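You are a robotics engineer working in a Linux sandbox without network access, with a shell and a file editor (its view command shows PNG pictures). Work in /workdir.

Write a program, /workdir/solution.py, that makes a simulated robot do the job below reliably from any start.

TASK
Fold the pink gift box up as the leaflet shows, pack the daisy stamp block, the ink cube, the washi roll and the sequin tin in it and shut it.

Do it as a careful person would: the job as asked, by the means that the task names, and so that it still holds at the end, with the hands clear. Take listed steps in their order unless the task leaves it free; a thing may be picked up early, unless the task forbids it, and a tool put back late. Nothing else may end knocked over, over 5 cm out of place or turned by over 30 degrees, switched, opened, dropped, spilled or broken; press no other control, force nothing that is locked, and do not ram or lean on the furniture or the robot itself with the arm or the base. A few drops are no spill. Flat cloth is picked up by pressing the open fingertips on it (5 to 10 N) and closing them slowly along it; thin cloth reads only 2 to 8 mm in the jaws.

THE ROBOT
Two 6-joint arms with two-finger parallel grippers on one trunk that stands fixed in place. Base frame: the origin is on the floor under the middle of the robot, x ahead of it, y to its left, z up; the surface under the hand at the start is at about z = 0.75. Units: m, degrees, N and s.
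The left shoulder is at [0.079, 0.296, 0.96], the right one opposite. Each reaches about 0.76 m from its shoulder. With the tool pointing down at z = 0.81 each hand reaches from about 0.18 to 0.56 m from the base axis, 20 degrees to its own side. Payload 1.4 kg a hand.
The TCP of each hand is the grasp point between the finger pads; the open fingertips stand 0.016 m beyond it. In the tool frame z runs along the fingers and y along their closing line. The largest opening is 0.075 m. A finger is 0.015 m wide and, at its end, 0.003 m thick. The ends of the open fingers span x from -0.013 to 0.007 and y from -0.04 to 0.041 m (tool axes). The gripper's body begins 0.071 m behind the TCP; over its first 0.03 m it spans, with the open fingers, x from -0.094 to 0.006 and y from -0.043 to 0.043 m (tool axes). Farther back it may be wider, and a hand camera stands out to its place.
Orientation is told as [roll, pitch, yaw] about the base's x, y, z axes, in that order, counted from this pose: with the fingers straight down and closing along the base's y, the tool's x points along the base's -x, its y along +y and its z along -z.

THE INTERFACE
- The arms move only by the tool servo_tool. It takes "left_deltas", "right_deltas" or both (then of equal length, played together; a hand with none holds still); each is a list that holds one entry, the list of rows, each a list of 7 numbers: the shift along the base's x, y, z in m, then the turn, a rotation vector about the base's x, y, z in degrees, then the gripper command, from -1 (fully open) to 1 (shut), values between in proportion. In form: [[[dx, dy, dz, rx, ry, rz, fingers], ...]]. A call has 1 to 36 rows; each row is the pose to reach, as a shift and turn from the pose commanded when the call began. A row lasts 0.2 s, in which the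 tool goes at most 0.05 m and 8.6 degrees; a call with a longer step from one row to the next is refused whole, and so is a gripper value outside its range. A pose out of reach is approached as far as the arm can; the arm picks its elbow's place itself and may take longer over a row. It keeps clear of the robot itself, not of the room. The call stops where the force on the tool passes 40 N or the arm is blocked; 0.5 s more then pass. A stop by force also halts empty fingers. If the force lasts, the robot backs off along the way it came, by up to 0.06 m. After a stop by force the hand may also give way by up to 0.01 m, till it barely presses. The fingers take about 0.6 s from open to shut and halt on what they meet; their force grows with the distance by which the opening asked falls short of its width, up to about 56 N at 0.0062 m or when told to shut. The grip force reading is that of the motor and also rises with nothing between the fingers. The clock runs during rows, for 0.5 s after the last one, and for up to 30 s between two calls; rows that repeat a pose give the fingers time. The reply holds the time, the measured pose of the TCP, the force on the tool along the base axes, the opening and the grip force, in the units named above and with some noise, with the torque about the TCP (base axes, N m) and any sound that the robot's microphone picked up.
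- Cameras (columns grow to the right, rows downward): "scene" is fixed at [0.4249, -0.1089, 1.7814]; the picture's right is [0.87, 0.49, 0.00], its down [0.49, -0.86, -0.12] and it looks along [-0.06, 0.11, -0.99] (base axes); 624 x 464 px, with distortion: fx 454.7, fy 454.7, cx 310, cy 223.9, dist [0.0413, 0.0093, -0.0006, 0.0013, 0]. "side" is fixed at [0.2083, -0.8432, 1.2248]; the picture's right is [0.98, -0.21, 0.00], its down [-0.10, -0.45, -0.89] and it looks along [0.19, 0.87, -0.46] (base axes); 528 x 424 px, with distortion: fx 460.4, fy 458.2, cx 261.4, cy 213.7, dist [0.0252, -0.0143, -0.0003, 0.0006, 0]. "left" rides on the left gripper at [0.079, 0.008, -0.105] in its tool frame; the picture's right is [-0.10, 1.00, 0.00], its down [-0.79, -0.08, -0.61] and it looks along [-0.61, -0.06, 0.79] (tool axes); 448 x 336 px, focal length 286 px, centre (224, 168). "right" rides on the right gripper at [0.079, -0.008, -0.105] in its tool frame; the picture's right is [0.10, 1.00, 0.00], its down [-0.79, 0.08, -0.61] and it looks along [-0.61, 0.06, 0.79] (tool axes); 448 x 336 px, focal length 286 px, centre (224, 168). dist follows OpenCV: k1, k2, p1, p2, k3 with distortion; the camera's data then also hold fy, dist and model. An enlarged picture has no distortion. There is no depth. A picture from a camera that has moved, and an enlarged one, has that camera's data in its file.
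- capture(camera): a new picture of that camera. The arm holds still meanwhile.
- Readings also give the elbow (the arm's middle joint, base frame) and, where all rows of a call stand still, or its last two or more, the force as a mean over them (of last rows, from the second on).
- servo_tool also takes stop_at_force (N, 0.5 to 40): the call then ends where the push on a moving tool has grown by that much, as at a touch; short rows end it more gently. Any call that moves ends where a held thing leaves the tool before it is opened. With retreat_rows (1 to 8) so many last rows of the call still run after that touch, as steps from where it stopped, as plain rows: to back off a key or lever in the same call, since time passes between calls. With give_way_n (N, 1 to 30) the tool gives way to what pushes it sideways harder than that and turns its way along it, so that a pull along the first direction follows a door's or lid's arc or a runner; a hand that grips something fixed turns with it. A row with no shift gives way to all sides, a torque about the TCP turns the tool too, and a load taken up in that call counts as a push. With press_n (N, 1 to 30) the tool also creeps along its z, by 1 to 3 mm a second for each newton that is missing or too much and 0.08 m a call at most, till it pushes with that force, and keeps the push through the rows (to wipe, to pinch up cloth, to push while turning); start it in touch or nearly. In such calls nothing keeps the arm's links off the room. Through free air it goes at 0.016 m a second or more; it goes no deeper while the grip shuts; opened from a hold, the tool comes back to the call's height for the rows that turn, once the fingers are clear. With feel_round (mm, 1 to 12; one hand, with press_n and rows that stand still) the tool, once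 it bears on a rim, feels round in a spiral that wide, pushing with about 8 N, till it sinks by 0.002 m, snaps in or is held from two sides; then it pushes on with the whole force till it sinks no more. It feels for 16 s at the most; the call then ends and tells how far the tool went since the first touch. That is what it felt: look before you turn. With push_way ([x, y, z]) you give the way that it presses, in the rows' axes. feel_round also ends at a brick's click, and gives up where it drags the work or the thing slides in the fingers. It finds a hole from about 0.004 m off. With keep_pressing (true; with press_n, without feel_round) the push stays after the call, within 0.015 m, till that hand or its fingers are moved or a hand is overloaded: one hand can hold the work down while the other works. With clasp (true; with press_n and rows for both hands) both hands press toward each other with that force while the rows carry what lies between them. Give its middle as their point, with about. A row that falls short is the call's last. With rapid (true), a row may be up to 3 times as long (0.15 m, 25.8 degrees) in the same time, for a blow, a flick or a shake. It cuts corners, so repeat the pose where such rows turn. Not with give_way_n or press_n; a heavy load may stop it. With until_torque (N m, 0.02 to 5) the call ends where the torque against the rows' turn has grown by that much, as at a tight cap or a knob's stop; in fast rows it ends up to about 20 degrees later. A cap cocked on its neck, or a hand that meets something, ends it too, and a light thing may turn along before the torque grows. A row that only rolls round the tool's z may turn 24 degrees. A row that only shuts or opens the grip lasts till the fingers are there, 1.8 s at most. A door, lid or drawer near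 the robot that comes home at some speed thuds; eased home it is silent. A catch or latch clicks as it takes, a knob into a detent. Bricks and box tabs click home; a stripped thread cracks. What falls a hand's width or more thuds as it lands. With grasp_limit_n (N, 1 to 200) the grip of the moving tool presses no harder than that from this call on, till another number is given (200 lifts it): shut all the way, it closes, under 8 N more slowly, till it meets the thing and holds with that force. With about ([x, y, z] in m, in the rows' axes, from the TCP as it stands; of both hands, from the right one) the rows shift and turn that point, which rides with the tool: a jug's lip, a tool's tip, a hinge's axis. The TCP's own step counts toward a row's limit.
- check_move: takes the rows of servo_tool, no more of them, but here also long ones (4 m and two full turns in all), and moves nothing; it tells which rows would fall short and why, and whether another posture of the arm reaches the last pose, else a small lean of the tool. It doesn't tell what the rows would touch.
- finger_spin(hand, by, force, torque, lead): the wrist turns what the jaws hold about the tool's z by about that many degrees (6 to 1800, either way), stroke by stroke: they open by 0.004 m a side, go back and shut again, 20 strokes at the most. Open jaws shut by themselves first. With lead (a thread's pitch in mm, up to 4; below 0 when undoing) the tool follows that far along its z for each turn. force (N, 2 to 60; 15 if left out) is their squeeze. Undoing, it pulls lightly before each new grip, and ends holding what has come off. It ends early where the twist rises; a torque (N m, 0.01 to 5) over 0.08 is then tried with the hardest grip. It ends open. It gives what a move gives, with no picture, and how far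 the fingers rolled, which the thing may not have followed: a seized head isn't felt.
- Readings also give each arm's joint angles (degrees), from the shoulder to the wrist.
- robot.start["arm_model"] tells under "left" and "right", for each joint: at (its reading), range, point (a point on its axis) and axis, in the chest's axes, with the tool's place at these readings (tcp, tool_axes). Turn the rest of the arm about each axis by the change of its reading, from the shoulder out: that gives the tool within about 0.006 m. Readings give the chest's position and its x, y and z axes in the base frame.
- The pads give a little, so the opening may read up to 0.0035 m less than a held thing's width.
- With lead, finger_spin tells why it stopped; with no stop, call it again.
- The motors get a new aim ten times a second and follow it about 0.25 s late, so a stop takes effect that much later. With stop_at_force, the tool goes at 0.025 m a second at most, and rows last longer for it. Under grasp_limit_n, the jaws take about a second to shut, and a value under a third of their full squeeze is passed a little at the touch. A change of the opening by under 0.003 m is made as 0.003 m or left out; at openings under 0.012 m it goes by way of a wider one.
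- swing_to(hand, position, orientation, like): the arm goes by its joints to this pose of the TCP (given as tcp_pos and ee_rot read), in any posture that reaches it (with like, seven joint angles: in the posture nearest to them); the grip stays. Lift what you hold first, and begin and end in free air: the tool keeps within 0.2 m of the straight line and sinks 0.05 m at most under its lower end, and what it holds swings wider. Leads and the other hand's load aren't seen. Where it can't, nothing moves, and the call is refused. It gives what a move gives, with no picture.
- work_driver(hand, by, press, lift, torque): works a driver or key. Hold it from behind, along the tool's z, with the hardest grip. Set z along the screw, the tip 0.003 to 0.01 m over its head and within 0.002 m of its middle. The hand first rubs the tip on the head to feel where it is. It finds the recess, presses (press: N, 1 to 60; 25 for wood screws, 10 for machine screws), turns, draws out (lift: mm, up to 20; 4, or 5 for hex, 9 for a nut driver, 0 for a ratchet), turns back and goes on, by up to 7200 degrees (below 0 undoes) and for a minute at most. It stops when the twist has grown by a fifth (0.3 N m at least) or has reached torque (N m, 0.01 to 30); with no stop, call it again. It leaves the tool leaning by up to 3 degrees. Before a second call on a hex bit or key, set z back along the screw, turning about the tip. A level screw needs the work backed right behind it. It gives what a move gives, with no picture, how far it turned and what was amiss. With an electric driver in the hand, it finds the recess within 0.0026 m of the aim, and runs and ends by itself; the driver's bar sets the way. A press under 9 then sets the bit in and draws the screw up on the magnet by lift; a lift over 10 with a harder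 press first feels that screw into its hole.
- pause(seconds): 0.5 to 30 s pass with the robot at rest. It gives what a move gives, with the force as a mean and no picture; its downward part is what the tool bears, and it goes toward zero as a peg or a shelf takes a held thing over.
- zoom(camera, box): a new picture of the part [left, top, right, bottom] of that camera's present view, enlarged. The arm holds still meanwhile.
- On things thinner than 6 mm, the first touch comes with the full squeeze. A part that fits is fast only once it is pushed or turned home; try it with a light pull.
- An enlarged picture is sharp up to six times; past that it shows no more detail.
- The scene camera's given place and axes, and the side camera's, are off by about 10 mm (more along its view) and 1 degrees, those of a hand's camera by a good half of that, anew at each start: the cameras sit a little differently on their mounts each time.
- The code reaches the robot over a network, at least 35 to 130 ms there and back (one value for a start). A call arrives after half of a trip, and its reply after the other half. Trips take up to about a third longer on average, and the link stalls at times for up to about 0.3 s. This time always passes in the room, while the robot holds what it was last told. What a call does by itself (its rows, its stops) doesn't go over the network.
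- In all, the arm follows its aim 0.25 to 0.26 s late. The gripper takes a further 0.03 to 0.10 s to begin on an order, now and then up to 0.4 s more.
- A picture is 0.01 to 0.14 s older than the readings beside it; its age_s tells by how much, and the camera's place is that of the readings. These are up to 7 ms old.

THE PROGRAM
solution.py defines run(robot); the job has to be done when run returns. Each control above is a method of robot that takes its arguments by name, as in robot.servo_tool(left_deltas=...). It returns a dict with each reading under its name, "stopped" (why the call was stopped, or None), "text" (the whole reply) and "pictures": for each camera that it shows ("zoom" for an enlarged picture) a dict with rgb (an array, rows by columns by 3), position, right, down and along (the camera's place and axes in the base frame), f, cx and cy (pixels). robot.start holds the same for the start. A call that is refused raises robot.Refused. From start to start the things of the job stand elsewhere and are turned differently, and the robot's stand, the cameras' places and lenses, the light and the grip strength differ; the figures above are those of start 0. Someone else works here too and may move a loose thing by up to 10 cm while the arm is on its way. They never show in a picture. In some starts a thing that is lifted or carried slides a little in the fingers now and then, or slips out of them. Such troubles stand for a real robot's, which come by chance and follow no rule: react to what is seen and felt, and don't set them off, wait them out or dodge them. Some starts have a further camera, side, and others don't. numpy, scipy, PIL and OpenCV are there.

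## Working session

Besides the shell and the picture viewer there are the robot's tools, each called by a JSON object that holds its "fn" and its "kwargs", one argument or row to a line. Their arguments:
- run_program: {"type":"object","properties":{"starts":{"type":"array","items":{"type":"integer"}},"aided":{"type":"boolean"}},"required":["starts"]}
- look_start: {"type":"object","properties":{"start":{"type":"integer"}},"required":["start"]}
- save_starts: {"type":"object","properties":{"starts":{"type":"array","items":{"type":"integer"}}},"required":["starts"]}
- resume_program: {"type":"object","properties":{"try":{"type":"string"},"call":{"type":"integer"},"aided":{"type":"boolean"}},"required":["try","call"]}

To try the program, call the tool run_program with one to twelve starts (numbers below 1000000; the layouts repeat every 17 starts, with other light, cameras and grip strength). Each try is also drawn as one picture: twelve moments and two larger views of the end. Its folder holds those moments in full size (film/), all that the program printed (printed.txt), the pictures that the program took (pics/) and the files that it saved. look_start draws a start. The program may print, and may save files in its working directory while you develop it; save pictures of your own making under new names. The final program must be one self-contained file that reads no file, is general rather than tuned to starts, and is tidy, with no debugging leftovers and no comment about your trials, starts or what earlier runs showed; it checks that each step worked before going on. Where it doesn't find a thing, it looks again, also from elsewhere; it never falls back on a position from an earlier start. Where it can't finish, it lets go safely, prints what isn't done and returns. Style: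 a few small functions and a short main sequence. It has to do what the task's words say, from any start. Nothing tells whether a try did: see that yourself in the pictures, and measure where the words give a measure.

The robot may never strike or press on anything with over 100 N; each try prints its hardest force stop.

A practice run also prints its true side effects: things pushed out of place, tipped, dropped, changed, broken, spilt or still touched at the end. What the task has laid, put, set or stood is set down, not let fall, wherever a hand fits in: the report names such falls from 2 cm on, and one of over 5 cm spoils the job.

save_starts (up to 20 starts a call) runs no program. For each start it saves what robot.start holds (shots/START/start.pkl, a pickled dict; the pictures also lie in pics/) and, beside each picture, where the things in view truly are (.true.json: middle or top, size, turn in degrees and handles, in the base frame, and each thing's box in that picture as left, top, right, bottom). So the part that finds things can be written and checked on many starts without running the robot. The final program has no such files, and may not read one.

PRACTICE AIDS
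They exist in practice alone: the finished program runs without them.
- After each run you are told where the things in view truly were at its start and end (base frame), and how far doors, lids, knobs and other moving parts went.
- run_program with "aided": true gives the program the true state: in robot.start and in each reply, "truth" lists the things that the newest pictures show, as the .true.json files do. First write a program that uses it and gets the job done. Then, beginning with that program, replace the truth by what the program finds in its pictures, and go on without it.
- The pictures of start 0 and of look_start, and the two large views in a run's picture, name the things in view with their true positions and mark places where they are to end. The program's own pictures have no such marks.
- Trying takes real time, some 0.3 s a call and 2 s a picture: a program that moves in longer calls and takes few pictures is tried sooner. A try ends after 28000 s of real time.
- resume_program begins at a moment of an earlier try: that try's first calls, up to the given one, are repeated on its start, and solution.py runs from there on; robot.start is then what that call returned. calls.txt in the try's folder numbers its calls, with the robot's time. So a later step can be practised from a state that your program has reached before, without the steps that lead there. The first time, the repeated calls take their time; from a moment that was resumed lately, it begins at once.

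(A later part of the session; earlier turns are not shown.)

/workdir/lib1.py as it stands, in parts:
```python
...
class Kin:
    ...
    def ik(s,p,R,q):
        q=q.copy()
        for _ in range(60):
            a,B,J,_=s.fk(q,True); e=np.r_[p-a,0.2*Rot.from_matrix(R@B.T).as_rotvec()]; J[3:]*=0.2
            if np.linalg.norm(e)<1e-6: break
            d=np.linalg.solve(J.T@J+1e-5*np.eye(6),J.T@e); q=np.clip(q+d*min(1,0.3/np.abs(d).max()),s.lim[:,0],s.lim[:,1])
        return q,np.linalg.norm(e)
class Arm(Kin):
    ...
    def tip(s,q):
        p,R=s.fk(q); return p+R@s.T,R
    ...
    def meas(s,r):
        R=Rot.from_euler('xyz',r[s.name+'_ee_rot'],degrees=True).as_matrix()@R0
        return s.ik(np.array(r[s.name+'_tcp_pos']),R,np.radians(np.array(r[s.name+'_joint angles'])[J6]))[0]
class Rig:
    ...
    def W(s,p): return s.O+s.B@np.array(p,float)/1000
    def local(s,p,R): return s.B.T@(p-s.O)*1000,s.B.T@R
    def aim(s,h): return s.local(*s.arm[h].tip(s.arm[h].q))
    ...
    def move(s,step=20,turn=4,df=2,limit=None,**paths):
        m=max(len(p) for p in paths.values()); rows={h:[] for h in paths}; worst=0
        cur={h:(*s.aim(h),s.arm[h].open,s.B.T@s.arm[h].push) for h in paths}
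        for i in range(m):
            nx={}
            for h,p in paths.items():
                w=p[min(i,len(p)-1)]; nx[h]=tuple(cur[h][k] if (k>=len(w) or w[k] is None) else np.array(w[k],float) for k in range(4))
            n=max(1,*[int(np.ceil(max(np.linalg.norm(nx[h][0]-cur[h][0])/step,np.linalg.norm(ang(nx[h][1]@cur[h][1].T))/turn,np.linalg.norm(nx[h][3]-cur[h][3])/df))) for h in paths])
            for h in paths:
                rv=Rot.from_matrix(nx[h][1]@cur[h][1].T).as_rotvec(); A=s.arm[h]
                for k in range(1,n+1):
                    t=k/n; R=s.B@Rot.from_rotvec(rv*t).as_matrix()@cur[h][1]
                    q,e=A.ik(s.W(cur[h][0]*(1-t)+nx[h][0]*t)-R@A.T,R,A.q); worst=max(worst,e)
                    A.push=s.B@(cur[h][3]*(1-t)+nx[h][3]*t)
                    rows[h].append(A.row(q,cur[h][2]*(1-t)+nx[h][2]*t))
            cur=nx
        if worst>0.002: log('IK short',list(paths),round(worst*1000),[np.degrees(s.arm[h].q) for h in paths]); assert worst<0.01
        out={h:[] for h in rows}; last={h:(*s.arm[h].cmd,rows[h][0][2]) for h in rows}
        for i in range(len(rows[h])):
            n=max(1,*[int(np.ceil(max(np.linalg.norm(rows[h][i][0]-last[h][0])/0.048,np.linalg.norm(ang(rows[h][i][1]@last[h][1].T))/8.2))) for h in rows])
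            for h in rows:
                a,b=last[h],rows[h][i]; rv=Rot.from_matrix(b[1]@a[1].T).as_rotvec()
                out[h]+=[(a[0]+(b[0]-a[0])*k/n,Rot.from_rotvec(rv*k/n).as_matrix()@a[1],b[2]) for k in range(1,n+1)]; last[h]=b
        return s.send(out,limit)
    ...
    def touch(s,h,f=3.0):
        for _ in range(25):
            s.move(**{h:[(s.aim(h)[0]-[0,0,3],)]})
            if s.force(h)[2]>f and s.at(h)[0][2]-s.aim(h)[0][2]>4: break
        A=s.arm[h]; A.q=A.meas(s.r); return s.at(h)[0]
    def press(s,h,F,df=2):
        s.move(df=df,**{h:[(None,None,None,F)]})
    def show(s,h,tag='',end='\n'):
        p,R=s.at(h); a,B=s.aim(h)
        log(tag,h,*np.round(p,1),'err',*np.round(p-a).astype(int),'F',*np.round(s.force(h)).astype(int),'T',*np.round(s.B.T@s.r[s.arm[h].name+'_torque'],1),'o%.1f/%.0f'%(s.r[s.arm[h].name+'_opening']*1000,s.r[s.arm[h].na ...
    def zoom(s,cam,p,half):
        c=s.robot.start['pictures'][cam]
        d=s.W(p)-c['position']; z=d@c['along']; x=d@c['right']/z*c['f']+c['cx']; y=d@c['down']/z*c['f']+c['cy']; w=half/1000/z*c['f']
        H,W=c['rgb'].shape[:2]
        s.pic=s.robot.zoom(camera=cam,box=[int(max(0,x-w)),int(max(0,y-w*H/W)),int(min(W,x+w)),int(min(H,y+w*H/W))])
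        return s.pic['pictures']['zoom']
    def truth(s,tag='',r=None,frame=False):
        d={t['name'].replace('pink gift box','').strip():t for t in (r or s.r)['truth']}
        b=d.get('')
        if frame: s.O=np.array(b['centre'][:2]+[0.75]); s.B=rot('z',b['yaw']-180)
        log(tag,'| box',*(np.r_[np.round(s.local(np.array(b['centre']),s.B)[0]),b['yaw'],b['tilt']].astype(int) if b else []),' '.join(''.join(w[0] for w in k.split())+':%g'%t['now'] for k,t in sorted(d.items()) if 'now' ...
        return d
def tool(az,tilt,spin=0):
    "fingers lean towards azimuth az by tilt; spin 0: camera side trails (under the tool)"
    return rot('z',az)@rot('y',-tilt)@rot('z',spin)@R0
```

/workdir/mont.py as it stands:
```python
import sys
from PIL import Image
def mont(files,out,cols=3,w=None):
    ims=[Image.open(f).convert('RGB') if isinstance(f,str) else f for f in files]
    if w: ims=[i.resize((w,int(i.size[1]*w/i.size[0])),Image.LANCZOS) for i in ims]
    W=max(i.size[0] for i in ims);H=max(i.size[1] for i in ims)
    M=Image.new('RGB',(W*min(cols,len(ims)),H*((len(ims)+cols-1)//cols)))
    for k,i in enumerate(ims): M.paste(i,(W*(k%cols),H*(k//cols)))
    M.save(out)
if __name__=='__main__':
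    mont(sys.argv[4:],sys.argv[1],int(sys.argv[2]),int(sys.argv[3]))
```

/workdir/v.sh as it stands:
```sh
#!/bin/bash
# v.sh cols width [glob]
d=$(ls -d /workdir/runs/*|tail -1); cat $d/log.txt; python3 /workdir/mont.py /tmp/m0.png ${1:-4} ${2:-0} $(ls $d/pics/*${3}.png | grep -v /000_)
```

{"fn": "run_program", "kwargs": {
  "starts": [10],
  "aided": true
}}

```text
start 10: the program ran to its end; ended at 131 s after 74 calls; force stops 0; side effects: none; picture: runs/020_start10/film.png
truly, at the start (base frame, m): pink gift box middle [0.477, -0.131, 0.751], turned 176.0 degrees; daisy stamp block middle [0.346, 0.181, 0.768], turned 109.0 degrees; pink gift box inside top [0.477, -0.133, 0.753], turned 176.0 degrees; ink cube middle [0.326, 0.258, 0.768], turned 99.0 degrees; washi roll middle [0.433, 0.203, 0.768], turned -75.0 degrees; sequin tin middle [0.413, 0.281, 0.767], turned 115.0 degrees; order board middle [0.38, 0.231, 0.754], turned 105.0 degrees; pink gift box right front ear middle [0.365, -0.011, 0.751], turned to -0.0 degrees (shut 90.0, open 0.0); pink gift box right side middle [0.357, -0.123, 0.751], turned to 0.0 degrees (shut 90.0, open 0.0); pink gift box inner wall middle [0.489, 0.034, 0.751], turned to 0.0 degrees (shut 90.0, open 0.0); pink gift box right back ear middle [0.349, -0.233, 0.751], turned to 0.0 degrees (shut 90.0, open 0.0); pink gift box front wall middle [0.485, -0.021, 0.751], turned to -0.0 degrees (shut 90.0, open 0.0); pink gift box wall top middle [0.487, 0.007, 0.751], turned to -0.0 degrees (shut 90.0, open 0.0); pink gift box back wall middle [0.469, -0.242, 0.751], turned to -0.0 degrees (shut 90.0, open 0.0); pink gift box right lid wing middle [0.351, -0.342, 0.751], turned to 0.0 degrees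 (shut 90.0, open 0.0); pink gift box left front ear middle [0.605, -0.027, 0.751], turned to -0.0 degrees (shut 90.0, open 0.0)
truly, at the end (base frame, m): pink gift box middle [0.487, -0.132, 0.752], turned 176.0 degrees; daisy stamp block middle [0.346, 0.181, 0.768], turned 109.0 degrees; pink gift box inside top [0.487, -0.134, 0.753], turned 176.0 degrees; ink cube middle [0.326, 0.258, 0.768], turned 99.0 degrees; washi roll middle [0.433, 0.203, 0.768], turned -75.0 degrees; sequin tin middle [0.413, 0.281, 0.767], turned 115.0 degrees; pink gift box right side middle [0.374, -0.124, 0.769], turned to 47.6 degrees (shut 90.0, open 0.0); pink gift box right back ear middle [0.367, -0.234, 0.769], turned to 0.0 degrees (shut 90.0, open 0.0); pink gift box right front ear middle [0.383, -0.012, 0.769], turned to 0.0 degrees (shut 90.0, open 0.0); order board middle [0.38, 0.231, 0.754], turned 105.0 degrees; pink gift box back wall middle [0.479, -0.243, 0.751], turned to -0.0 degrees (shut 90.0, open 0.0); pink gift box front wall middle [0.495, -0.022, 0.752], turned to 0.0 degrees (shut 90.0, open 0.0); pink gift box wall top middle [0.497, 0.006, 0.752], turned to -0.0 degrees (shut 90.0, open 0.0); pink gift box inner wall middle [0.499, 0.033, 0.752], turned to -0.0 degrees (shut 90.0, open 0.0); pink gift box left side middle [0.607, -0.141, 0.752], turned to 1.2 degrees (shut 90.0, open 0.0); pink gift box right lid wing middle [0.361, -0.343, 0.752], turned to 0.0 degrees (shut 90.0, open 0.0)
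truly, parts that move: pink gift box right front ear turns from 90 (shut) to 0 (open) degrees: -0 at the start, -0 to -0 on the way, 0 at the end; pink gift box right side turns from 90 (shut) to 0 (open) degrees: 0 at the start, 0 to 116.1 on the way, 47.6 at the end; pink gift box inner wall turns from 90 (shut) to 0 (open) degrees: 0 at the start, 0 to 0 on the way, -0 at the end; pink gift box right back ear turns from 90 (shut) to 0 (open) degrees: 0 at the start, 0 to 0 on the way, 0 at the end; pink gift box front wall turns from 90 (shut) to 0 (open) degrees: -0 at the start, -0 to 0.1 on the way, 0 at the end; pink gift box wall top turns from 90 (shut) to 0 (open) degrees: -0 at the start, -0 to -0 on the way, -0 at the end; pink gift box back wall turns from 90 (shut) to 0 (open) degrees: -0 at the start, -0.9 to -0 on the way, -0 at the end; pink gift box right lid wing turns from 90 (shut) to 0 (open) degrees: 0 at the start, 0 to 0 on the way, 0 at the end
```

```bash
cd /workdir && ./v.sh 6 270 zoom; cat runs/020*/calls.txt | tail -22 | cut -c1-100
```

```text
 | box 0 0 1 176 0 
rolled R -63.1 -14.9 1.0 err 16 4 3 F 1 0 24 T -0.1 -0.4 0.0 o28.1/0 | box -5 1 1 176 0 rs:11.4
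 | box -6 1 2 176 0 rs:11.4
back R -88.1 -21.3 11.6 err -9 -3 -2 F 1 1 -1 T 0.0 0.0 0.0 o74.9/0 | box -6 1 2 176 0 rs:11.4
rolled R -78.7 -18.0 7.9 err 4 5 10 F -1 1 28 T -0.1 -0.8 -0.0 o59.4/10 | box -9 0 1 177 0 rs:51.1
 | box -9 0 2 177 0 rs:21
back R -90.2 -26.1 10.7 err -8 -3 -2 F 2 1 0 T 0.0 0.0 0.0 o74.9/0 | box -9 0 2 177 0 rs:21
rolled R -77.4 -16.6 7.2 err 4 5 9 F -1 2 26 T -0.1 -0.6 -0.1 o56.9/9 | box -12 0 1 177 0 rs:64.1
 | box -12 -1 1 177 0 rs:28.8
back R -89.4 -24.1 10.7 err -8 -3 -3 F 1 1 -1 T -0.0 0.0 0.0 o74.9/0 | box -12 -1 1 177 0 rs:28.8
rolled R -63.6 -16.6 -0.2 err 17 5 2 F 2 -1 22 T -0.0 -0.3 0.1 o24.8/0 | box -15 -1 1 177 0 rs:113.5
more R -69.1 -15.7 -3.1 err 11 6 -1 F 0 0 23 T 0.1 -0.1 0.1 o9.4/7 | box -13 -1 1 177 0 rs:116.1
-109.46833265337767 [-102.34  -16.81   16.46]
TEXT ['right hand out of reach, approached as far as the arm can: row 3 (row 3: joint 4 at its end (1 is at the shoulder); short by 0.008 m and 1.0 degrees)']
down R -94.0 -16.8 50.8 err 3 0 37 F 2 2 -1 T 0.0 0.0 0.0 o29.5/0 | box 11 0 2 176 0 ls:1.2 rs:61.5
down R -95.3 -18.2 49.8 err -3 -1 41 F 3 1 0 T 0.0 0.1 0.0 o44.6/0 | box 11 0 2 176 0 ls:1.2 rs:61.5
down R -98.4 -19.9 45.9 err -9 -3 43 F 2 0 0 T 0.0 0.1 0.0 o54.7/0 | box 11 0 2 176 0 ls:1.2 rs:61
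down R -101.7 -21.9 39.4 err -14 -5 45 F 3 1 0 T 0.1 -0.0 0.0 o54.7/0 | box 10 0 2 176 0 ls:1.2 rs:56.3
down R -102.4 -22.3 28.5 err -15 -6 46 F 3 1 0 T -0.0 0.0 0.0 o54.7/0 | box 10 0 2 176 0 ls:1.2 rs:46.9
0 R -102.4 -22.3 28.5 err -15 -6 46 F 3 1 0 T -0.0 0.0 0.0 o54.7/0 | box 10 0 2 176 0 ls:1.2 rs:46.9
off R -96.3 -16.9 141.5 err -4 0 55 F 0 -1 -2 T 0.0 -0.0 0.1 o54.7/0 | box 10 0 2 176 0 ls:1.2 rs:47.6
later R -96.3 -16.9 141.5 err -4 0 55 F 0 -1 -2 T 0.0 -0.0 0.1 o54.7/0 | box 10 0 2 176 0 ls:1.2 rs:47.6
53 76.5 s servo_tool
54 82.6 s servo_tool
55 86.6 s servo_tool
56 86.7 s zoom
57 88.2 s servo_tool
58 88.3 s zoom
59 90.1 s servo_tool
60 91.7 s servo_tool
61 91.8 s zoom
62 93.2 s servo_tool
63 93.3 s zoom
64 94.6 s servo_tool
65 94.7 s zoom
66 95.9 s servo_tool
67 96.0 s zoom
68 97.3 s servo_tool
69 97.4 s zoom
70 97.5 s zoom
71 100.5 s servo_tool
72 100.6 s zoom
73 131.2 s pause
74 131.4 s zoom
```

View /tmp/m0.png

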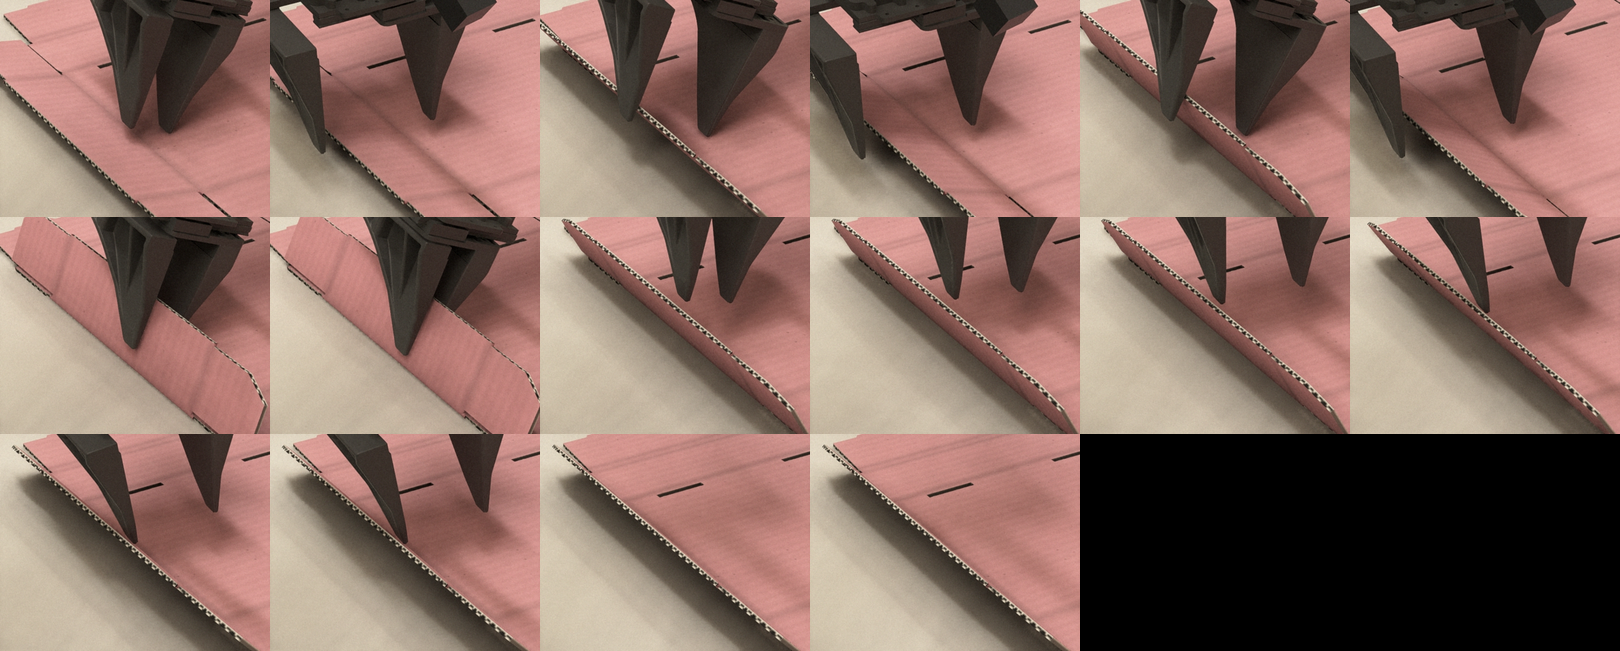

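```bash
cd /workdir && cat lib1.py > solution.py && cat >> solution.py <<'E'
def run(robot):
    g=Rig(robot); g.truth(frame=True)
    V=-20; A=g.arm['R']
    def look(tag,half=85):
        g.show('R',tag,''); g.zoom('side',[-102,V,25],half); return g.truth(r=g.pic)
    g.move(R=[([-107,V,150],tool(0,0,30),75),([-107,V,12],tool(0,-2,90))],step=12)
    g.touch('R',2)
    g.press('R',[0,0,-20],4)
    g.move(R=[(None,None,0),(),()],limit=16)
    o=g.r['right_opening']; A.q=A.meas(g.r); A.T=TIP+[0,-o/2,0]; p=g.aim('R')[0]
    g.move(R=[(p,tool(0,-26,90))],turn=5); d=look('rolled')
    g.move(R=[(None,None,75),()]); A.T=TIP+[0,-.0375,0]
    g.press('R',[0,0,0],5); g.move(R=[(p+[0,0,35],tool(0,-2,90))],turn=5); d=look('back'); A.T=TIP.copy()
    c=g.local(np.array(d['']['centre']),g.B)[0][0]-96.5
    g.move(R=[([c-65,V,35],tool(0,20,90),0),([c-60,V,2],)],limit=200)
    g.move(L=[([60,150,160],tool(-50,30,0),60),([60,20,50],tool(-50,42,0),60),([60,20,25],)],step=15)
    g.touch('L',3); g.press('L',[0,0,-20],4); g.show('L')
    def arc(a,r): return [c-r*np.cos(np.radians(a)),V,r*np.sin(np.radians(a))-2]
    g.move(R=[(arc(4,42),None,None,[3,0,0])],step=4); look('in')
    for a in (30,60,90,120,140,155,165,175):
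        g.move(R=[(arc(a-15,38),None,None,[3,0,0]),(arc(a,38),tool(0,20-a/7,90),None,[3*np.sin(np.radians(a)),0,-3*(a>100)])],step=5); look(a)
    for hold in (0,10,30,90):
        for _ in range(hold//10): robot.pause(seconds=10)
        look(hold)
        g.move(R=[(arc(a,38),None,None,[0,0,0]) for a in (150,120,90,60)],step=8); look('off')
        if hold<90: g.move(R=[(arc(a,38),None,None,[3*np.sin(np.radians(a)),0,-3*(a>100)]) for a in (90,120,150,175)],step=8)
    robot.pause(seconds=30); look('later')
E
```

```text
(no output)
```

{"fn": "run_program", "kwargs": {
  "starts": [10],
  "aided": true
}}

```text
start 10: the program crashed; ended at 52 s after 34 calls; force stops 0; side effects: kit box is still touched; picture: runs/021_start10/film.png
truly, at the start (base frame, m): pink gift box middle [0.477, -0.131, 0.751], turned 176.0 degrees; daisy stamp block middle [0.346, 0.181, 0.768], turned 109.0 degrees; pink gift box inside top [0.477, -0.133, 0.753], turned 176.0 degrees; ink cube middle [0.326, 0.258, 0.768], turned 99.0 degrees; washi roll middle [0.433, 0.203, 0.768], turned -75.0 degrees; sequin tin middle [0.413, 0.281, 0.767], turned 115.0 degrees; order board middle [0.38, 0.231, 0.754], turned 105.0 degrees; pink gift box right front ear middle [0.365, -0.011, 0.751], turned to -0.0 degrees (shut 90.0, open 0.0); pink gift box right side middle [0.357, -0.123, 0.751], turned to 0.0 degrees (shut 90.0, open 0.0); pink gift box inner wall middle [0.489, 0.034, 0.751], turned to 0.0 degrees (shut 90.0, open 0.0); pink gift box right back ear middle [0.349, -0.233, 0.751], turned to 0.0 degrees (shut 90.0, open 0.0); pink gift box front wall middle [0.485, -0.021, 0.751], turned to -0.0 degrees (shut 90.0, open 0.0); pink gift box wall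 top middle [0.487, 0.007, 0.751], turned to -0.0 degrees (shut 90.0, open 0.0); pink gift box back wall middle [0.469, -0.242, 0.751], turned to -0.0 degrees (shut 90.0, open 0.0); pink gift box right lid wing middle [0.351, -0.342, 0.751], turned to 0.0 degrees (shut 90.0, open 0.0); pink gift box left front ear middle [0.605, -0.027, 0.751], turned to -0.0 degrees (shut 90.0, open 0.0)
truly, at the end (base frame, m): pink gift box middle [0.472, -0.131, 0.751], turned 176.0 degrees; daisy stamp block middle [0.346, 0.181, 0.768], turned 109.0 degrees; pink gift box inside top [0.472, -0.133, 0.753], turned 176.0 degrees; ink cube middle [0.326, 0.258, 0.768], turned 99.0 degrees; washi roll middle [0.433, 0.203, 0.768], turned -75.0 degrees; sequin tin middle [0.413, 0.281, 0.767], turned 115.0 degrees; pink gift box right side middle [0.351, -0.123, 0.752], turned to 0.2 degrees (shut 90.0, open 0.0); pink gift box left side middle [0.592, -0.139, 0.751], turned to 0.0 degrees (shut 90.0, open 0.0); pink gift box front wall middle [0.479, -0.021, 0.752], turned to 0.0 degrees (shut 90.0, open 0.0); pink gift box left front ear middle [0.599, -0.027, 0.752], turned to 0.0 degrees (shut 90.0, open 0.0); pink gift box wall top middle [0.481, 0.007, 0.752], turned to -0.0 degrees (shut 90.0, open 0.0); pink gift box right back ear middle [0.345, -0.233, 0.752], turned to 0.0 degrees (shut 90.0, open 0.0); pink gift box right front ear middle [0.359, -0.011, 0.752], turned to 0.0 degrees (shut 90.0, open 0.0); pink gift box inner wall middle [0.483, 0.033, 0.752], turned to -0.0 degrees (shut 90.0, open 0.0); pink gift box back wall middle [0.465, -0.242, 0.751], turned to 0.0 degrees (shut 90.0, open 0.0); pink gift box left back ear middle [0.585, -0.249, 0.752], turned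 to 0.0 degrees (shut 90.0, open 0.0)
truly, parts that move: pink gift box right front ear turns from 90 (shut) to 0 (open) degrees: -0 at the start, -0 to -0 on the way, 0 at the end; pink gift box right side turns from 90 (shut) to 0 (open) degrees: 0 at the start, 0 to 0.2 on the way, 0.2 at the end; pink gift box inner wall turns from 90 (shut) to 0 (open) degrees: 0 at the start, 0 to 0 on the way, -0 at the end; pink gift box right back ear turns from 90 (shut) to 0 (open) degrees: 0 at the start, 0 to 0 on the way, 0 at the end; pink gift box front wall turns from 90 (shut) to 0 (open) degrees: -0 at the start, -0 to -0 on the way, 0 at the end; pink gift box wall top turns from 90 (shut) to 0 (open) degrees: -0 at the start, -0 to -0 on the way, -0 at the end; pink gift box back wall turns from 90 (shut) to 0 (open) degrees: -0 at the start, -0 to -0 on the way, 0 at the end; pink gift box right lid wing turns from 90 (shut) to 0 (open) degrees: 0 at the start, 0 to 0 on the way, 0 at the end
Traceback (most recent call last):
  File "solution.py", line 150, in run
    g.move(R=[(arc(a-15,38),None,None,[3,0,0]),(arc(a,38),tool(0,20-a/7,90),None,[3*np.sin(np.radians(a)),0,-3*(a>100)])],step=5); look(a)
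    ~~~~~~^^^^^^^^^^^^^^^^^^^^^^^^^^^^^^^^^^^^^^^^^^^^^^^^^^^^^^^^^^^^^^^^^^^^^^^^^^^^^^^^^^^^^^^^^^^^^^^^^^^^^^^^^^^^^^^^^^^^^^^
  File "solution.py", line 95, in move
    return s.send(out,limit)
           ~~~~~~^^^^^^^^^^^
  File "solution.py", line 65, in send
    if extra: log('TEXT',extra); s.bad=getattr(s,'bad',0)+1; assert s.bad<3
                                                                    ^^^^^^^
AssertionError
```

```bash
cd /workdir && ./v.sh 7 230 zoom
```

```text
 | box 0 0 1 176 0 
rolled R -55.1 -14.6 -3.1 err 26 4 -1 F 2 1 22 T -0.0 0.0 0.0 o0.4/0 | box -6 2 1 176 0 
back R -87.7 -20.9 31.5 err -7 -2 -2 F 1 1 0 T -0.0 0.0 0.0 o74.9/0 | box -7 1 2 177 0 
 L 53.6 20.1 6.0 err -8 2 -12 F 3 1 23 T -0.5 0.5 -0.1 o59.8/0
in R -134.6 -14.4 5.7 err 11 6 5 F -1 0 2 T -0.0 0.0 -0.0 o0.0/39 | box -5 0 1 176 0 
30 R -124.4 -15.7 20.8 err 12 4 4 F 0 1 -1 T -0.0 -0.0 -0.0 o0.0/39 | box -5 0 1 176 0 
60 R -101.5 -13.5 36.6 err 21 6 6 F -1 -1 0 T -0.0 -0.0 -0.0 o0.0/40 | box -5 0 1 176 0 
TEXT ['right hand out of reach, approached as far as the arm can: row 4 (row 4: the arm would meet the other arm; short by 0.006 m and 2.0 degrees)']
90 R -87.6 -15.2 40.8 err 16 5 5 F -2 -1 1 T 0.0 -0.0 -0.0 o0.0/40 | box -5 0 1 176 0 
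TEXT ['right hand out of reach, approached as far as the arm can: row 2 (row 2: the arm would meet the other arm; short by 0.007 m and 0.0 degrees)']
120 R -85.4 -15.7 40.6 err -1 4 10 F -2 -2 0 T 0.0 -0.1 -0.0 o0.0/40 | box -5 0 1 176 0 
TEXT ['right hand out of reach, approached as far as the arm can: row 1 (row 1: the arm would meet the other arm; short by 0.007 m and 1.0 degrees)']
```

View /tmp/m0.png

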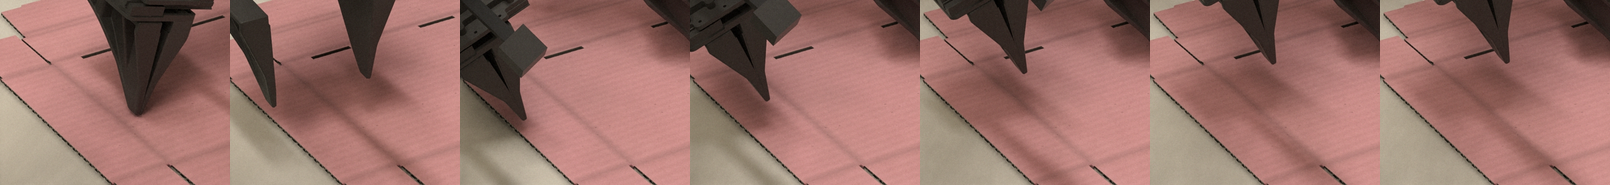

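```bash
cd /workdir
cat lib1.py > solution.py && cat >> solution.py <<'E'
def run(robot):
    g=Rig(robot); g.truth(frame=True); rng=np.random.default_rng(1); data=[]
    loc=lambda p:g.local(np.array(p),g.B)[0]
    park={'L':(loc([0.2,0.5,1.0]),g.B.T@tool(50,0,0)),'R':(loc([0.2,-0.55,1.0]),g.B.T@tool(-50,0,0))}
    g.move(L=[park['L']],step=40,turn=8)
    for h in 'RL':
        A=g.arm[h]; n=0
        if h=='L': g.move(L=[(loc([0.35,0.1,1.0]),g.B.T@tool(-30,0,0))],step=40,turn=8)
        while n<30:
            p=np.array([rng.uniform(-150,100),rng.uniform(-330,170),rng.uniform(50,150)]); az=rng.uniform(0,360); t=rng.uniform(0,40)
            R=tool(az,t,rng.uniform(0,360)); W=g.W(p); Rw=g.B@R
            if W[0]<0.3: continue
            q,e=A.ik(W-Rw@A.T,Rw,A.q0)
            if e>1e-4 or (np.minimum(q-A.lim[:,0],A.lim[:,1]-q)<0.1).any(): continue
            c=p+R@[79,0,-122]; d=R@[-.61,0,.79]
            if d[2]>-0.6: continue
            hit=c-d*c[2]/d[2]
            if abs(hit[0])>110 or not -280<hit[1]<140 or g.W(c)[0]<0.24: continue
            qs=[A.q+(q-A.q)*k for k in np.linspace(0,1,int(np.degrees(np.abs(q-A.q)).sum()/7)+3)[1:]]
            if min(A.tip(x)[0][2] for x in qs)<0.795 or (n and min(A.tip(x)[0][0] for x in qs)<0.29): continue
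            for x in qs[3::4]+qs[-1:]: pass
            g.move(**{h:[g.local(*A.tip(x)) for x in qs]},step=45,turn=8)
            r=robot.capture(camera=A.name); data.append((h,A.q.copy(),A.way.copy(),r)); n+=1
        if h=='R':
            p,R=g.aim(h); g.move(R=[(p+[0,0,60],)]); q=A.ik(g.W(park[h][0]),g.B@park[h][1],A.q0)[0]
            g.move(R=[g.local(*A.tip(A.q+(q-A.q)*k)) for k in np.linspace(0,1,20)],step=45,turn=8)
    pickle.dump((robot.start,data),open('cal.pkl','wb'))
E
sed -i 's/assert worst<0.01/pass/' solution.py
```

```text
(no output)
```

{"fn": "run_program", "kwargs": {
  "starts": [10,27],
  "aided": true
}}

```text
start 10: the program ran to its end; ended at 344 s after 130 calls; force stops 0; side effects: none; picture: runs/022_start10/film.png
truly, at the start (base frame, m): pink gift box middle [0.477, -0.131, 0.751], turned 176.0 degrees; daisy stamp block middle [0.346, 0.181, 0.768], turned 109.0 degrees; pink gift box inside top [0.477, -0.133, 0.753], turned 176.0 degrees; ink cube middle [0.326, 0.258, 0.768], turned 99.0 degrees; washi roll middle [0.433, 0.203, 0.768], turned -75.0 degrees; sequin tin middle [0.413, 0.281, 0.767], turned 115.0 degrees; order board middle [0.38, 0.231, 0.754], turned 105.0 degrees; pink gift box right front ear middle [0.365, -0.011, 0.751], turned to -0.0 degrees (shut 90.0, open 0.0); pink gift box right side middle [0.357, -0.123, 0.751], turned to 0.0 degrees (shut 90.0, open 0.0); pink gift box inner wall middle [0.489, 0.034, 0.751], turned to 0.0 degrees (shut 90.0, open 0.0); pink gift box right back ear middle [0.349, -0.233, 0.751], turned to 0.0 degrees (shut 90.0, open 0.0); pink gift box front wall middle [0.485, -0.021, 0.751], turned to -0.0 degrees (shut 90.0, open 0.0); pink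 gift box wall top middle [0.487, 0.007, 0.751], turned to -0.0 degrees (shut 90.0, open 0.0); pink gift box back wall middle [0.469, -0.242, 0.751], turned to -0.0 degrees (shut 90.0, open 0.0); pink gift box right lid wing middle [0.351, -0.342, 0.751], turned to 0.0 degrees (shut 90.0, open 0.0); pink gift box left front ear middle [0.605, -0.027, 0.751], turned to -0.0 degrees (shut 90.0, open 0.0)
truly, at the end (base frame, m): pink gift box middle [0.477, -0.131, 0.751], turned 176.0 degrees; daisy stamp block middle [0.346, 0.181, 0.768], turned 109.0 degrees; pink gift box inside top [0.477, -0.133, 0.753], turned 176.0 degrees; washi roll middle [0.433, 0.203, 0.768], turned -75.0 degrees; sequin tin middle [0.413, 0.281, 0.767], turned 115.0 degrees; pink gift box front wall middle [0.485, -0.021, 0.751], turned to -0.0 degrees (shut 90.0, open 0.0); pink gift box wall top middle [0.487, 0.007, 0.751], turned to -0.0 degrees (shut 90.0, open 0.0); pink gift box inner wall middle [0.489, 0.034, 0.751], turned to 0.0 degrees (shut 90.0, open 0.0); pink gift box left side middle [0.597, -0.14, 0.751], turned to 0.0 degrees (shut 90.0, open 0.0); pink gift box left front ear middle [0.605, -0.027, 0.751], turned to -0.0 degrees (shut 90.0, open 0.0); pink gift box right side middle [0.357, -0.123, 0.751], turned to 0.0 degrees (shut 90.0, open 0.0); pink gift box right front ear middle [0.365, -0.011, 0.751], turned to -0.0 degrees (shut 90.0, open 0.0); pink gift box back wall middle [0.469, -0.242, 0.751], turned to -0.0 degrees (shut 90.0, open 0.0); pink gift box left back ear middle [0.589, -0.249, 0.751], turned to 0.0 degrees (shut 90.0, open 0.0); pink gift box right back ear middle [0.349, -0.233, 0.751], turned to 0.0 degrees (shut 90.0, open 0.0); gift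 box leaflet middle [0.721, -0.2, 0.883], turned -94.0 degrees
truly, parts that move: pink gift box right front ear turns from 90 (shut) to 0 (open) degrees: -0 at the start, -0 to -0 on the way, -0 at the end; pink gift box right side turns from 90 (shut) to 0 (open) degrees: 0 at the start, 0 to 0 on the way, 0 at the end; pink gift box inner wall turns from 90 (shut) to 0 (open) degrees: 0 at the start, 0 to 0 on the way, 0 at the end; pink gift box right back ear turns from 90 (shut) to 0 (open) degrees: 0 at the start, 0 to 0 on the way, 0 at the end; pink gift box front wall turns from 90 (shut) to 0 (open) degrees: -0 at the start, -0 to -0 on the way, -0 at the end; pink gift box wall top turns from 90 (shut) to 0 (open) degrees: -0 at the start, -0 to -0 on the way, -0 at the end; pink gift box back wall turns from 90 (shut) to 0 (open) degrees: -0 at the start, -0 to -0 on the way, -0 at the end; pink gift box right lid wing turns from 90 (shut) to 0 (open) degrees: 0 at the start, 0 to 0 on the way, 0 at the end

start 27: the program ran to its end; ended at 341 s after 130 calls; force stops 0; side effects: none; picture: runs/022_start27/film.png
truly, at the start (base frame, m): pink gift box middle [0.477, -0.131, 0.751], turned 176.0 degrees; daisy stamp block middle [0.346, 0.18, 0.768], turned 109.0 degrees; pink gift box inside top [0.477, -0.133, 0.753], turned 176.0 degrees; ink cube middle [0.326, 0.258, 0.768], turned 99.0 degrees; washi roll middle [0.433, 0.203, 0.768], turned -75.0 degrees; sequin tin middle [0.413, 0.281, 0.767], turned 115.0 degrees; pink gift box right front ear middle [0.365, -0.011, 0.751], turned to -0.0 degrees (shut 90.0, open 0.0); pink gift box right side middle [0.357, -0.123, 0.751], turned to 0.0 degrees (shut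 90.0, open 0.0); order board middle [0.38, 0.231, 0.754], turned 105.0 degrees; pink gift box right back ear middle [0.349, -0.233, 0.751], turned to 0.0 degrees (shut 90.0, open 0.0); pink gift box front wall middle [0.485, -0.021, 0.751], turned to -0.0 degrees (shut 90.0, open 0.0); pink gift box wall top middle [0.487, 0.006, 0.751], turned to -0.0 degrees (shut 90.0, open 0.0); pink gift box inner wall middle [0.489, 0.033, 0.751], turned to 0.0 degrees (shut 90.0, open 0.0); pink gift box back wall middle [0.469, -0.242, 0.751], turned to -0.0 degrees (shut 90.0, open 0.0); pink gift box right lid wing middle [0.351, -0.342, 0.751], turned to 0.0 degrees (shut 90.0, open 0.0); pink gift box left front ear middle [0.605, -0.028, 0.751], turned to -0.0 degrees (shut 90.0, open 0.0)
truly, at the end (base frame, m): pink gift box middle [0.477, -0.131, 0.751], turned 176.0 degrees; daisy stamp block middle [0.346, 0.18, 0.768], turned 109.0 degrees; pink gift box inside top [0.477, -0.133, 0.753], turned 176.0 degrees; ink cube middle [0.326, 0.258, 0.768], turned 99.0 degrees; washi roll middle [0.433, 0.203, 0.768], turned -75.0 degrees; sequin tin middle [0.413, 0.281, 0.767], turned 115.0 degrees; pink gift box front wall middle [0.485, -0.021, 0.751], turned to -0.0 degrees (shut 90.0, open 0.0); pink gift box wall top middle [0.487, 0.006, 0.751], turned to -0.0 degrees (shut 90.0, open 0.0); pink gift box inner wall middle [0.489, 0.033, 0.751], turned to 0.0 degrees (shut 90.0, open 0.0); pink gift box left side middle [0.597, -0.14, 0.751], turned to 0.0 degrees (shut 90.0, open 0.0); pink gift box left front ear middle [0.605, -0.028, 0.751], turned to -0.0 degrees (shut 90.0, open 0.0); pink gift box right side middle [0.357, -0.123, 0.751], turned to 0.0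 degrees (shut 90.0, open 0.0); pink gift box right front ear middle [0.365, -0.011, 0.751], turned to -0.0 degrees (shut 90.0, open 0.0); pink gift box back wall middle [0.469, -0.242, 0.751], turned to -0.0 degrees (shut 90.0, open 0.0); pink gift box left back ear middle [0.589, -0.25, 0.751], turned to 0.0 degrees (shut 90.0, open 0.0); pink gift box right back ear middle [0.349, -0.233, 0.751], turned to 0.0 degrees (shut 90.0, open 0.0)
truly, parts that move: pink gift box right front ear turns from 90 (shut) to 0 (open) degrees: -0 at the start, -0 to -0 on the way, -0 at the end; pink gift box right side turns from 90 (shut) to 0 (open) degrees: 0 at the start, 0 to 0 on the way, 0 at the end; pink gift box right back ear turns from 90 (shut) to 0 (open) degrees: 0 at the start, 0 to 0 on the way, 0 at the end; pink gift box front wall turns from 90 (shut) to 0 (open) degrees: -0 at the start, -0 to -0 on the way, -0 at the end; pink gift box wall top turns from 90 (shut) to 0 (open) degrees: -0 at the start, -0 to -0 on the way, -0 at the end; pink gift box inner wall turns from 90 (shut) to 0 (open) degrees: 0 at the start, 0 to 0 on the way, 0 at the end; pink gift box back wall turns from 90 (shut) to 0 (open) degrees: -0 at the start, -0 to -0 on the way, -0 at the end; pink gift box right lid wing turns from 90 (shut) to 0 (open) degrees: 0 at the start, 0 to 0 on the way, 0 at the end
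```

```bash
cd /workdir && ls runs | tail -3; for d in $(ls -d runs/*|tail -2); do cat $d/log.txt; ls $d; done; python3 mont.py /tmp/m0.png 5 320 $(ls $d/pics/*.png | grep -v /000_ | awk 'NR%3==0')
```

```text
021_start10
022_start10
022_start27
 | box 0 0 1 176 0 
IK short ['L'] 22 [array([34.12, 29.65, 58.37, 88.  , 90.  ,  4.12])]
cal.pkl
calls.txt
film
film.png
log.txt
pics
printed.txt
solution.py
 | box 0 0 1 176 0 
IK short ['L'] 22 [array([34.12, 29.62, 58.4 , 88.  , 90.01,  4.13])]
cal.pkl
calls.txt
film
film.png
log.txt
pics
printed.txt
solution.py
```

View /tmp/m0.png

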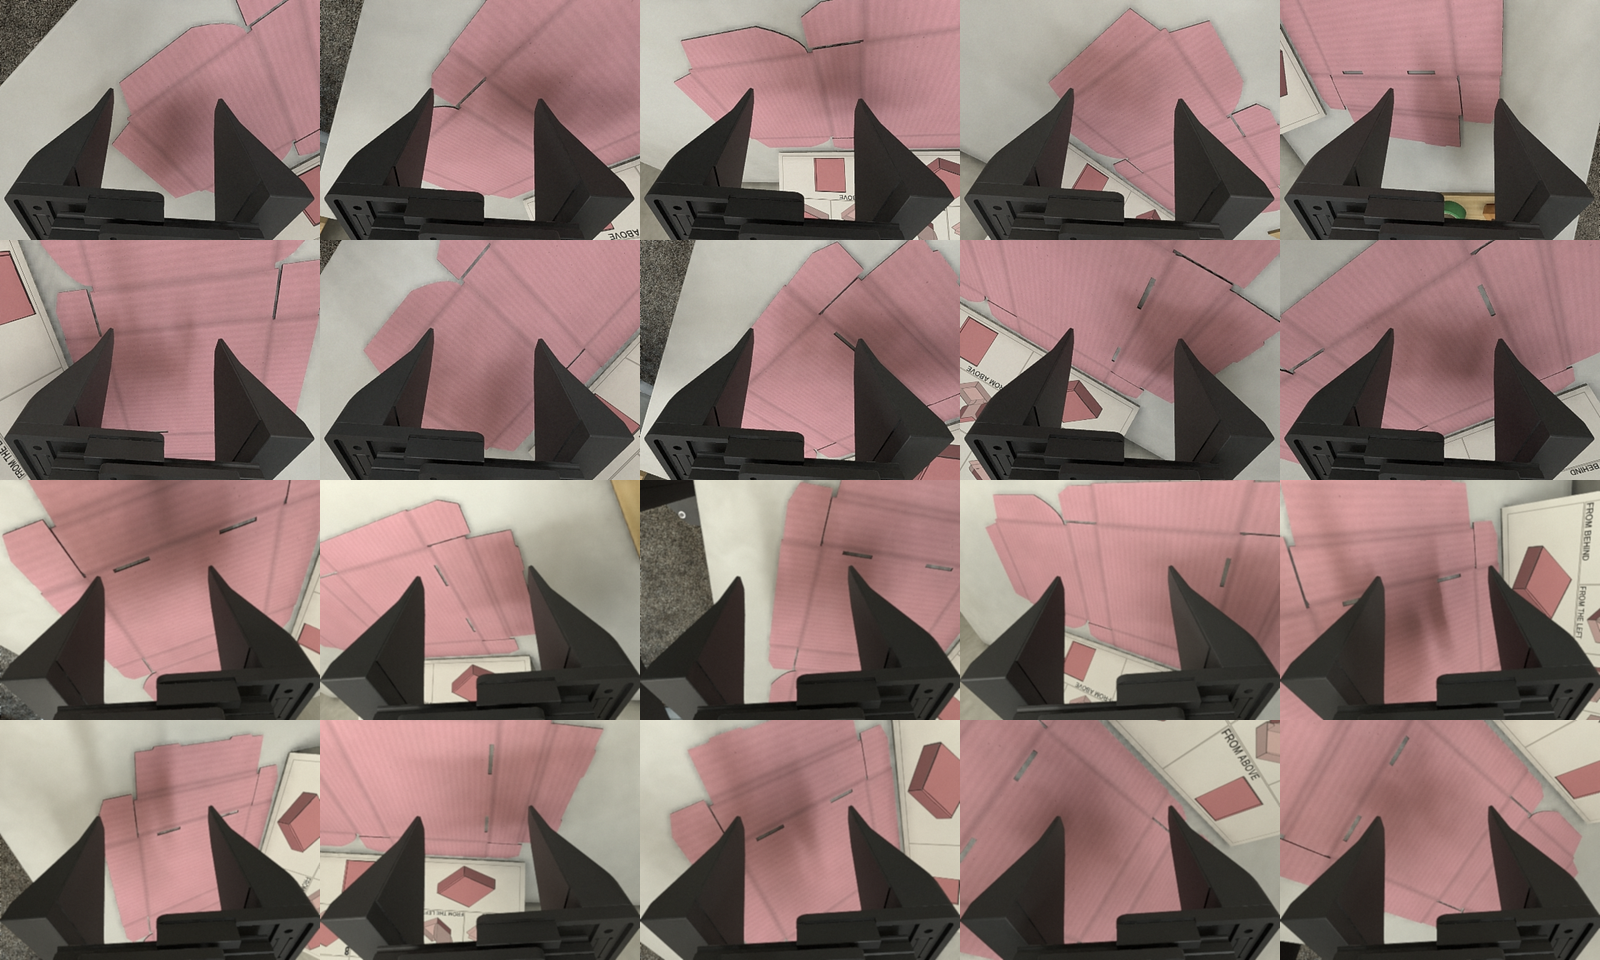

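```bash
cd /workdir && python3 mont.py /tmp/m0.png 6 290 $(for i in $(seq 0 16); do echo shots/$i/pics/000_scene.png; done); python3 - <<'E'
import pickle,numpy as np
st,data=pickle.load(open('/workdir/runs/022_start27/cal.pkl','rb'))
r=data[0][3]; print(r.keys()); print({k:v for k,v in r['pictures']['right'].items() if k!='rgb'}); print(r['right_tcp_pos'],r['right_ee_rot'],r['right_joint angles']); print(st['arm_model']['right'], st['chest position'], st['chest axes'])
for i in range(17):
    s=pickle.load(open(f'/workdir/shots/{i}/start.pkl','rb')); print(i,s['chest position'],np.round(s['chest axes'][0],3),s['pictures']['right']['f'],s['pictures']['left']['f'],s['arm_model']['right']['point'][0],np.round(s['right_tcp_pos'],2),np.round(s['left_tcp_pos'],2))
E
```

```text
dict_keys(['stopped', 'text', 'taken', 'truth', 'pictures'])
{'position': array([ 0.372 , -0.0036,  0.9562]), 'right': array([ 0.7619,  0.6455, -0.0544]), 'down': array([ 0.5638, -0.6193,  0.5463]), 'along': array([ 0.3189, -0.4469, -0.8358]), 'f': 286.0, 'cx': 224.0, 'cy': 168.0, 'age_s': 0.041}Traceback (most recent call last):
  File "<stdin>", line 3, in <module>
KeyError: 'right_tcp_pos'
```

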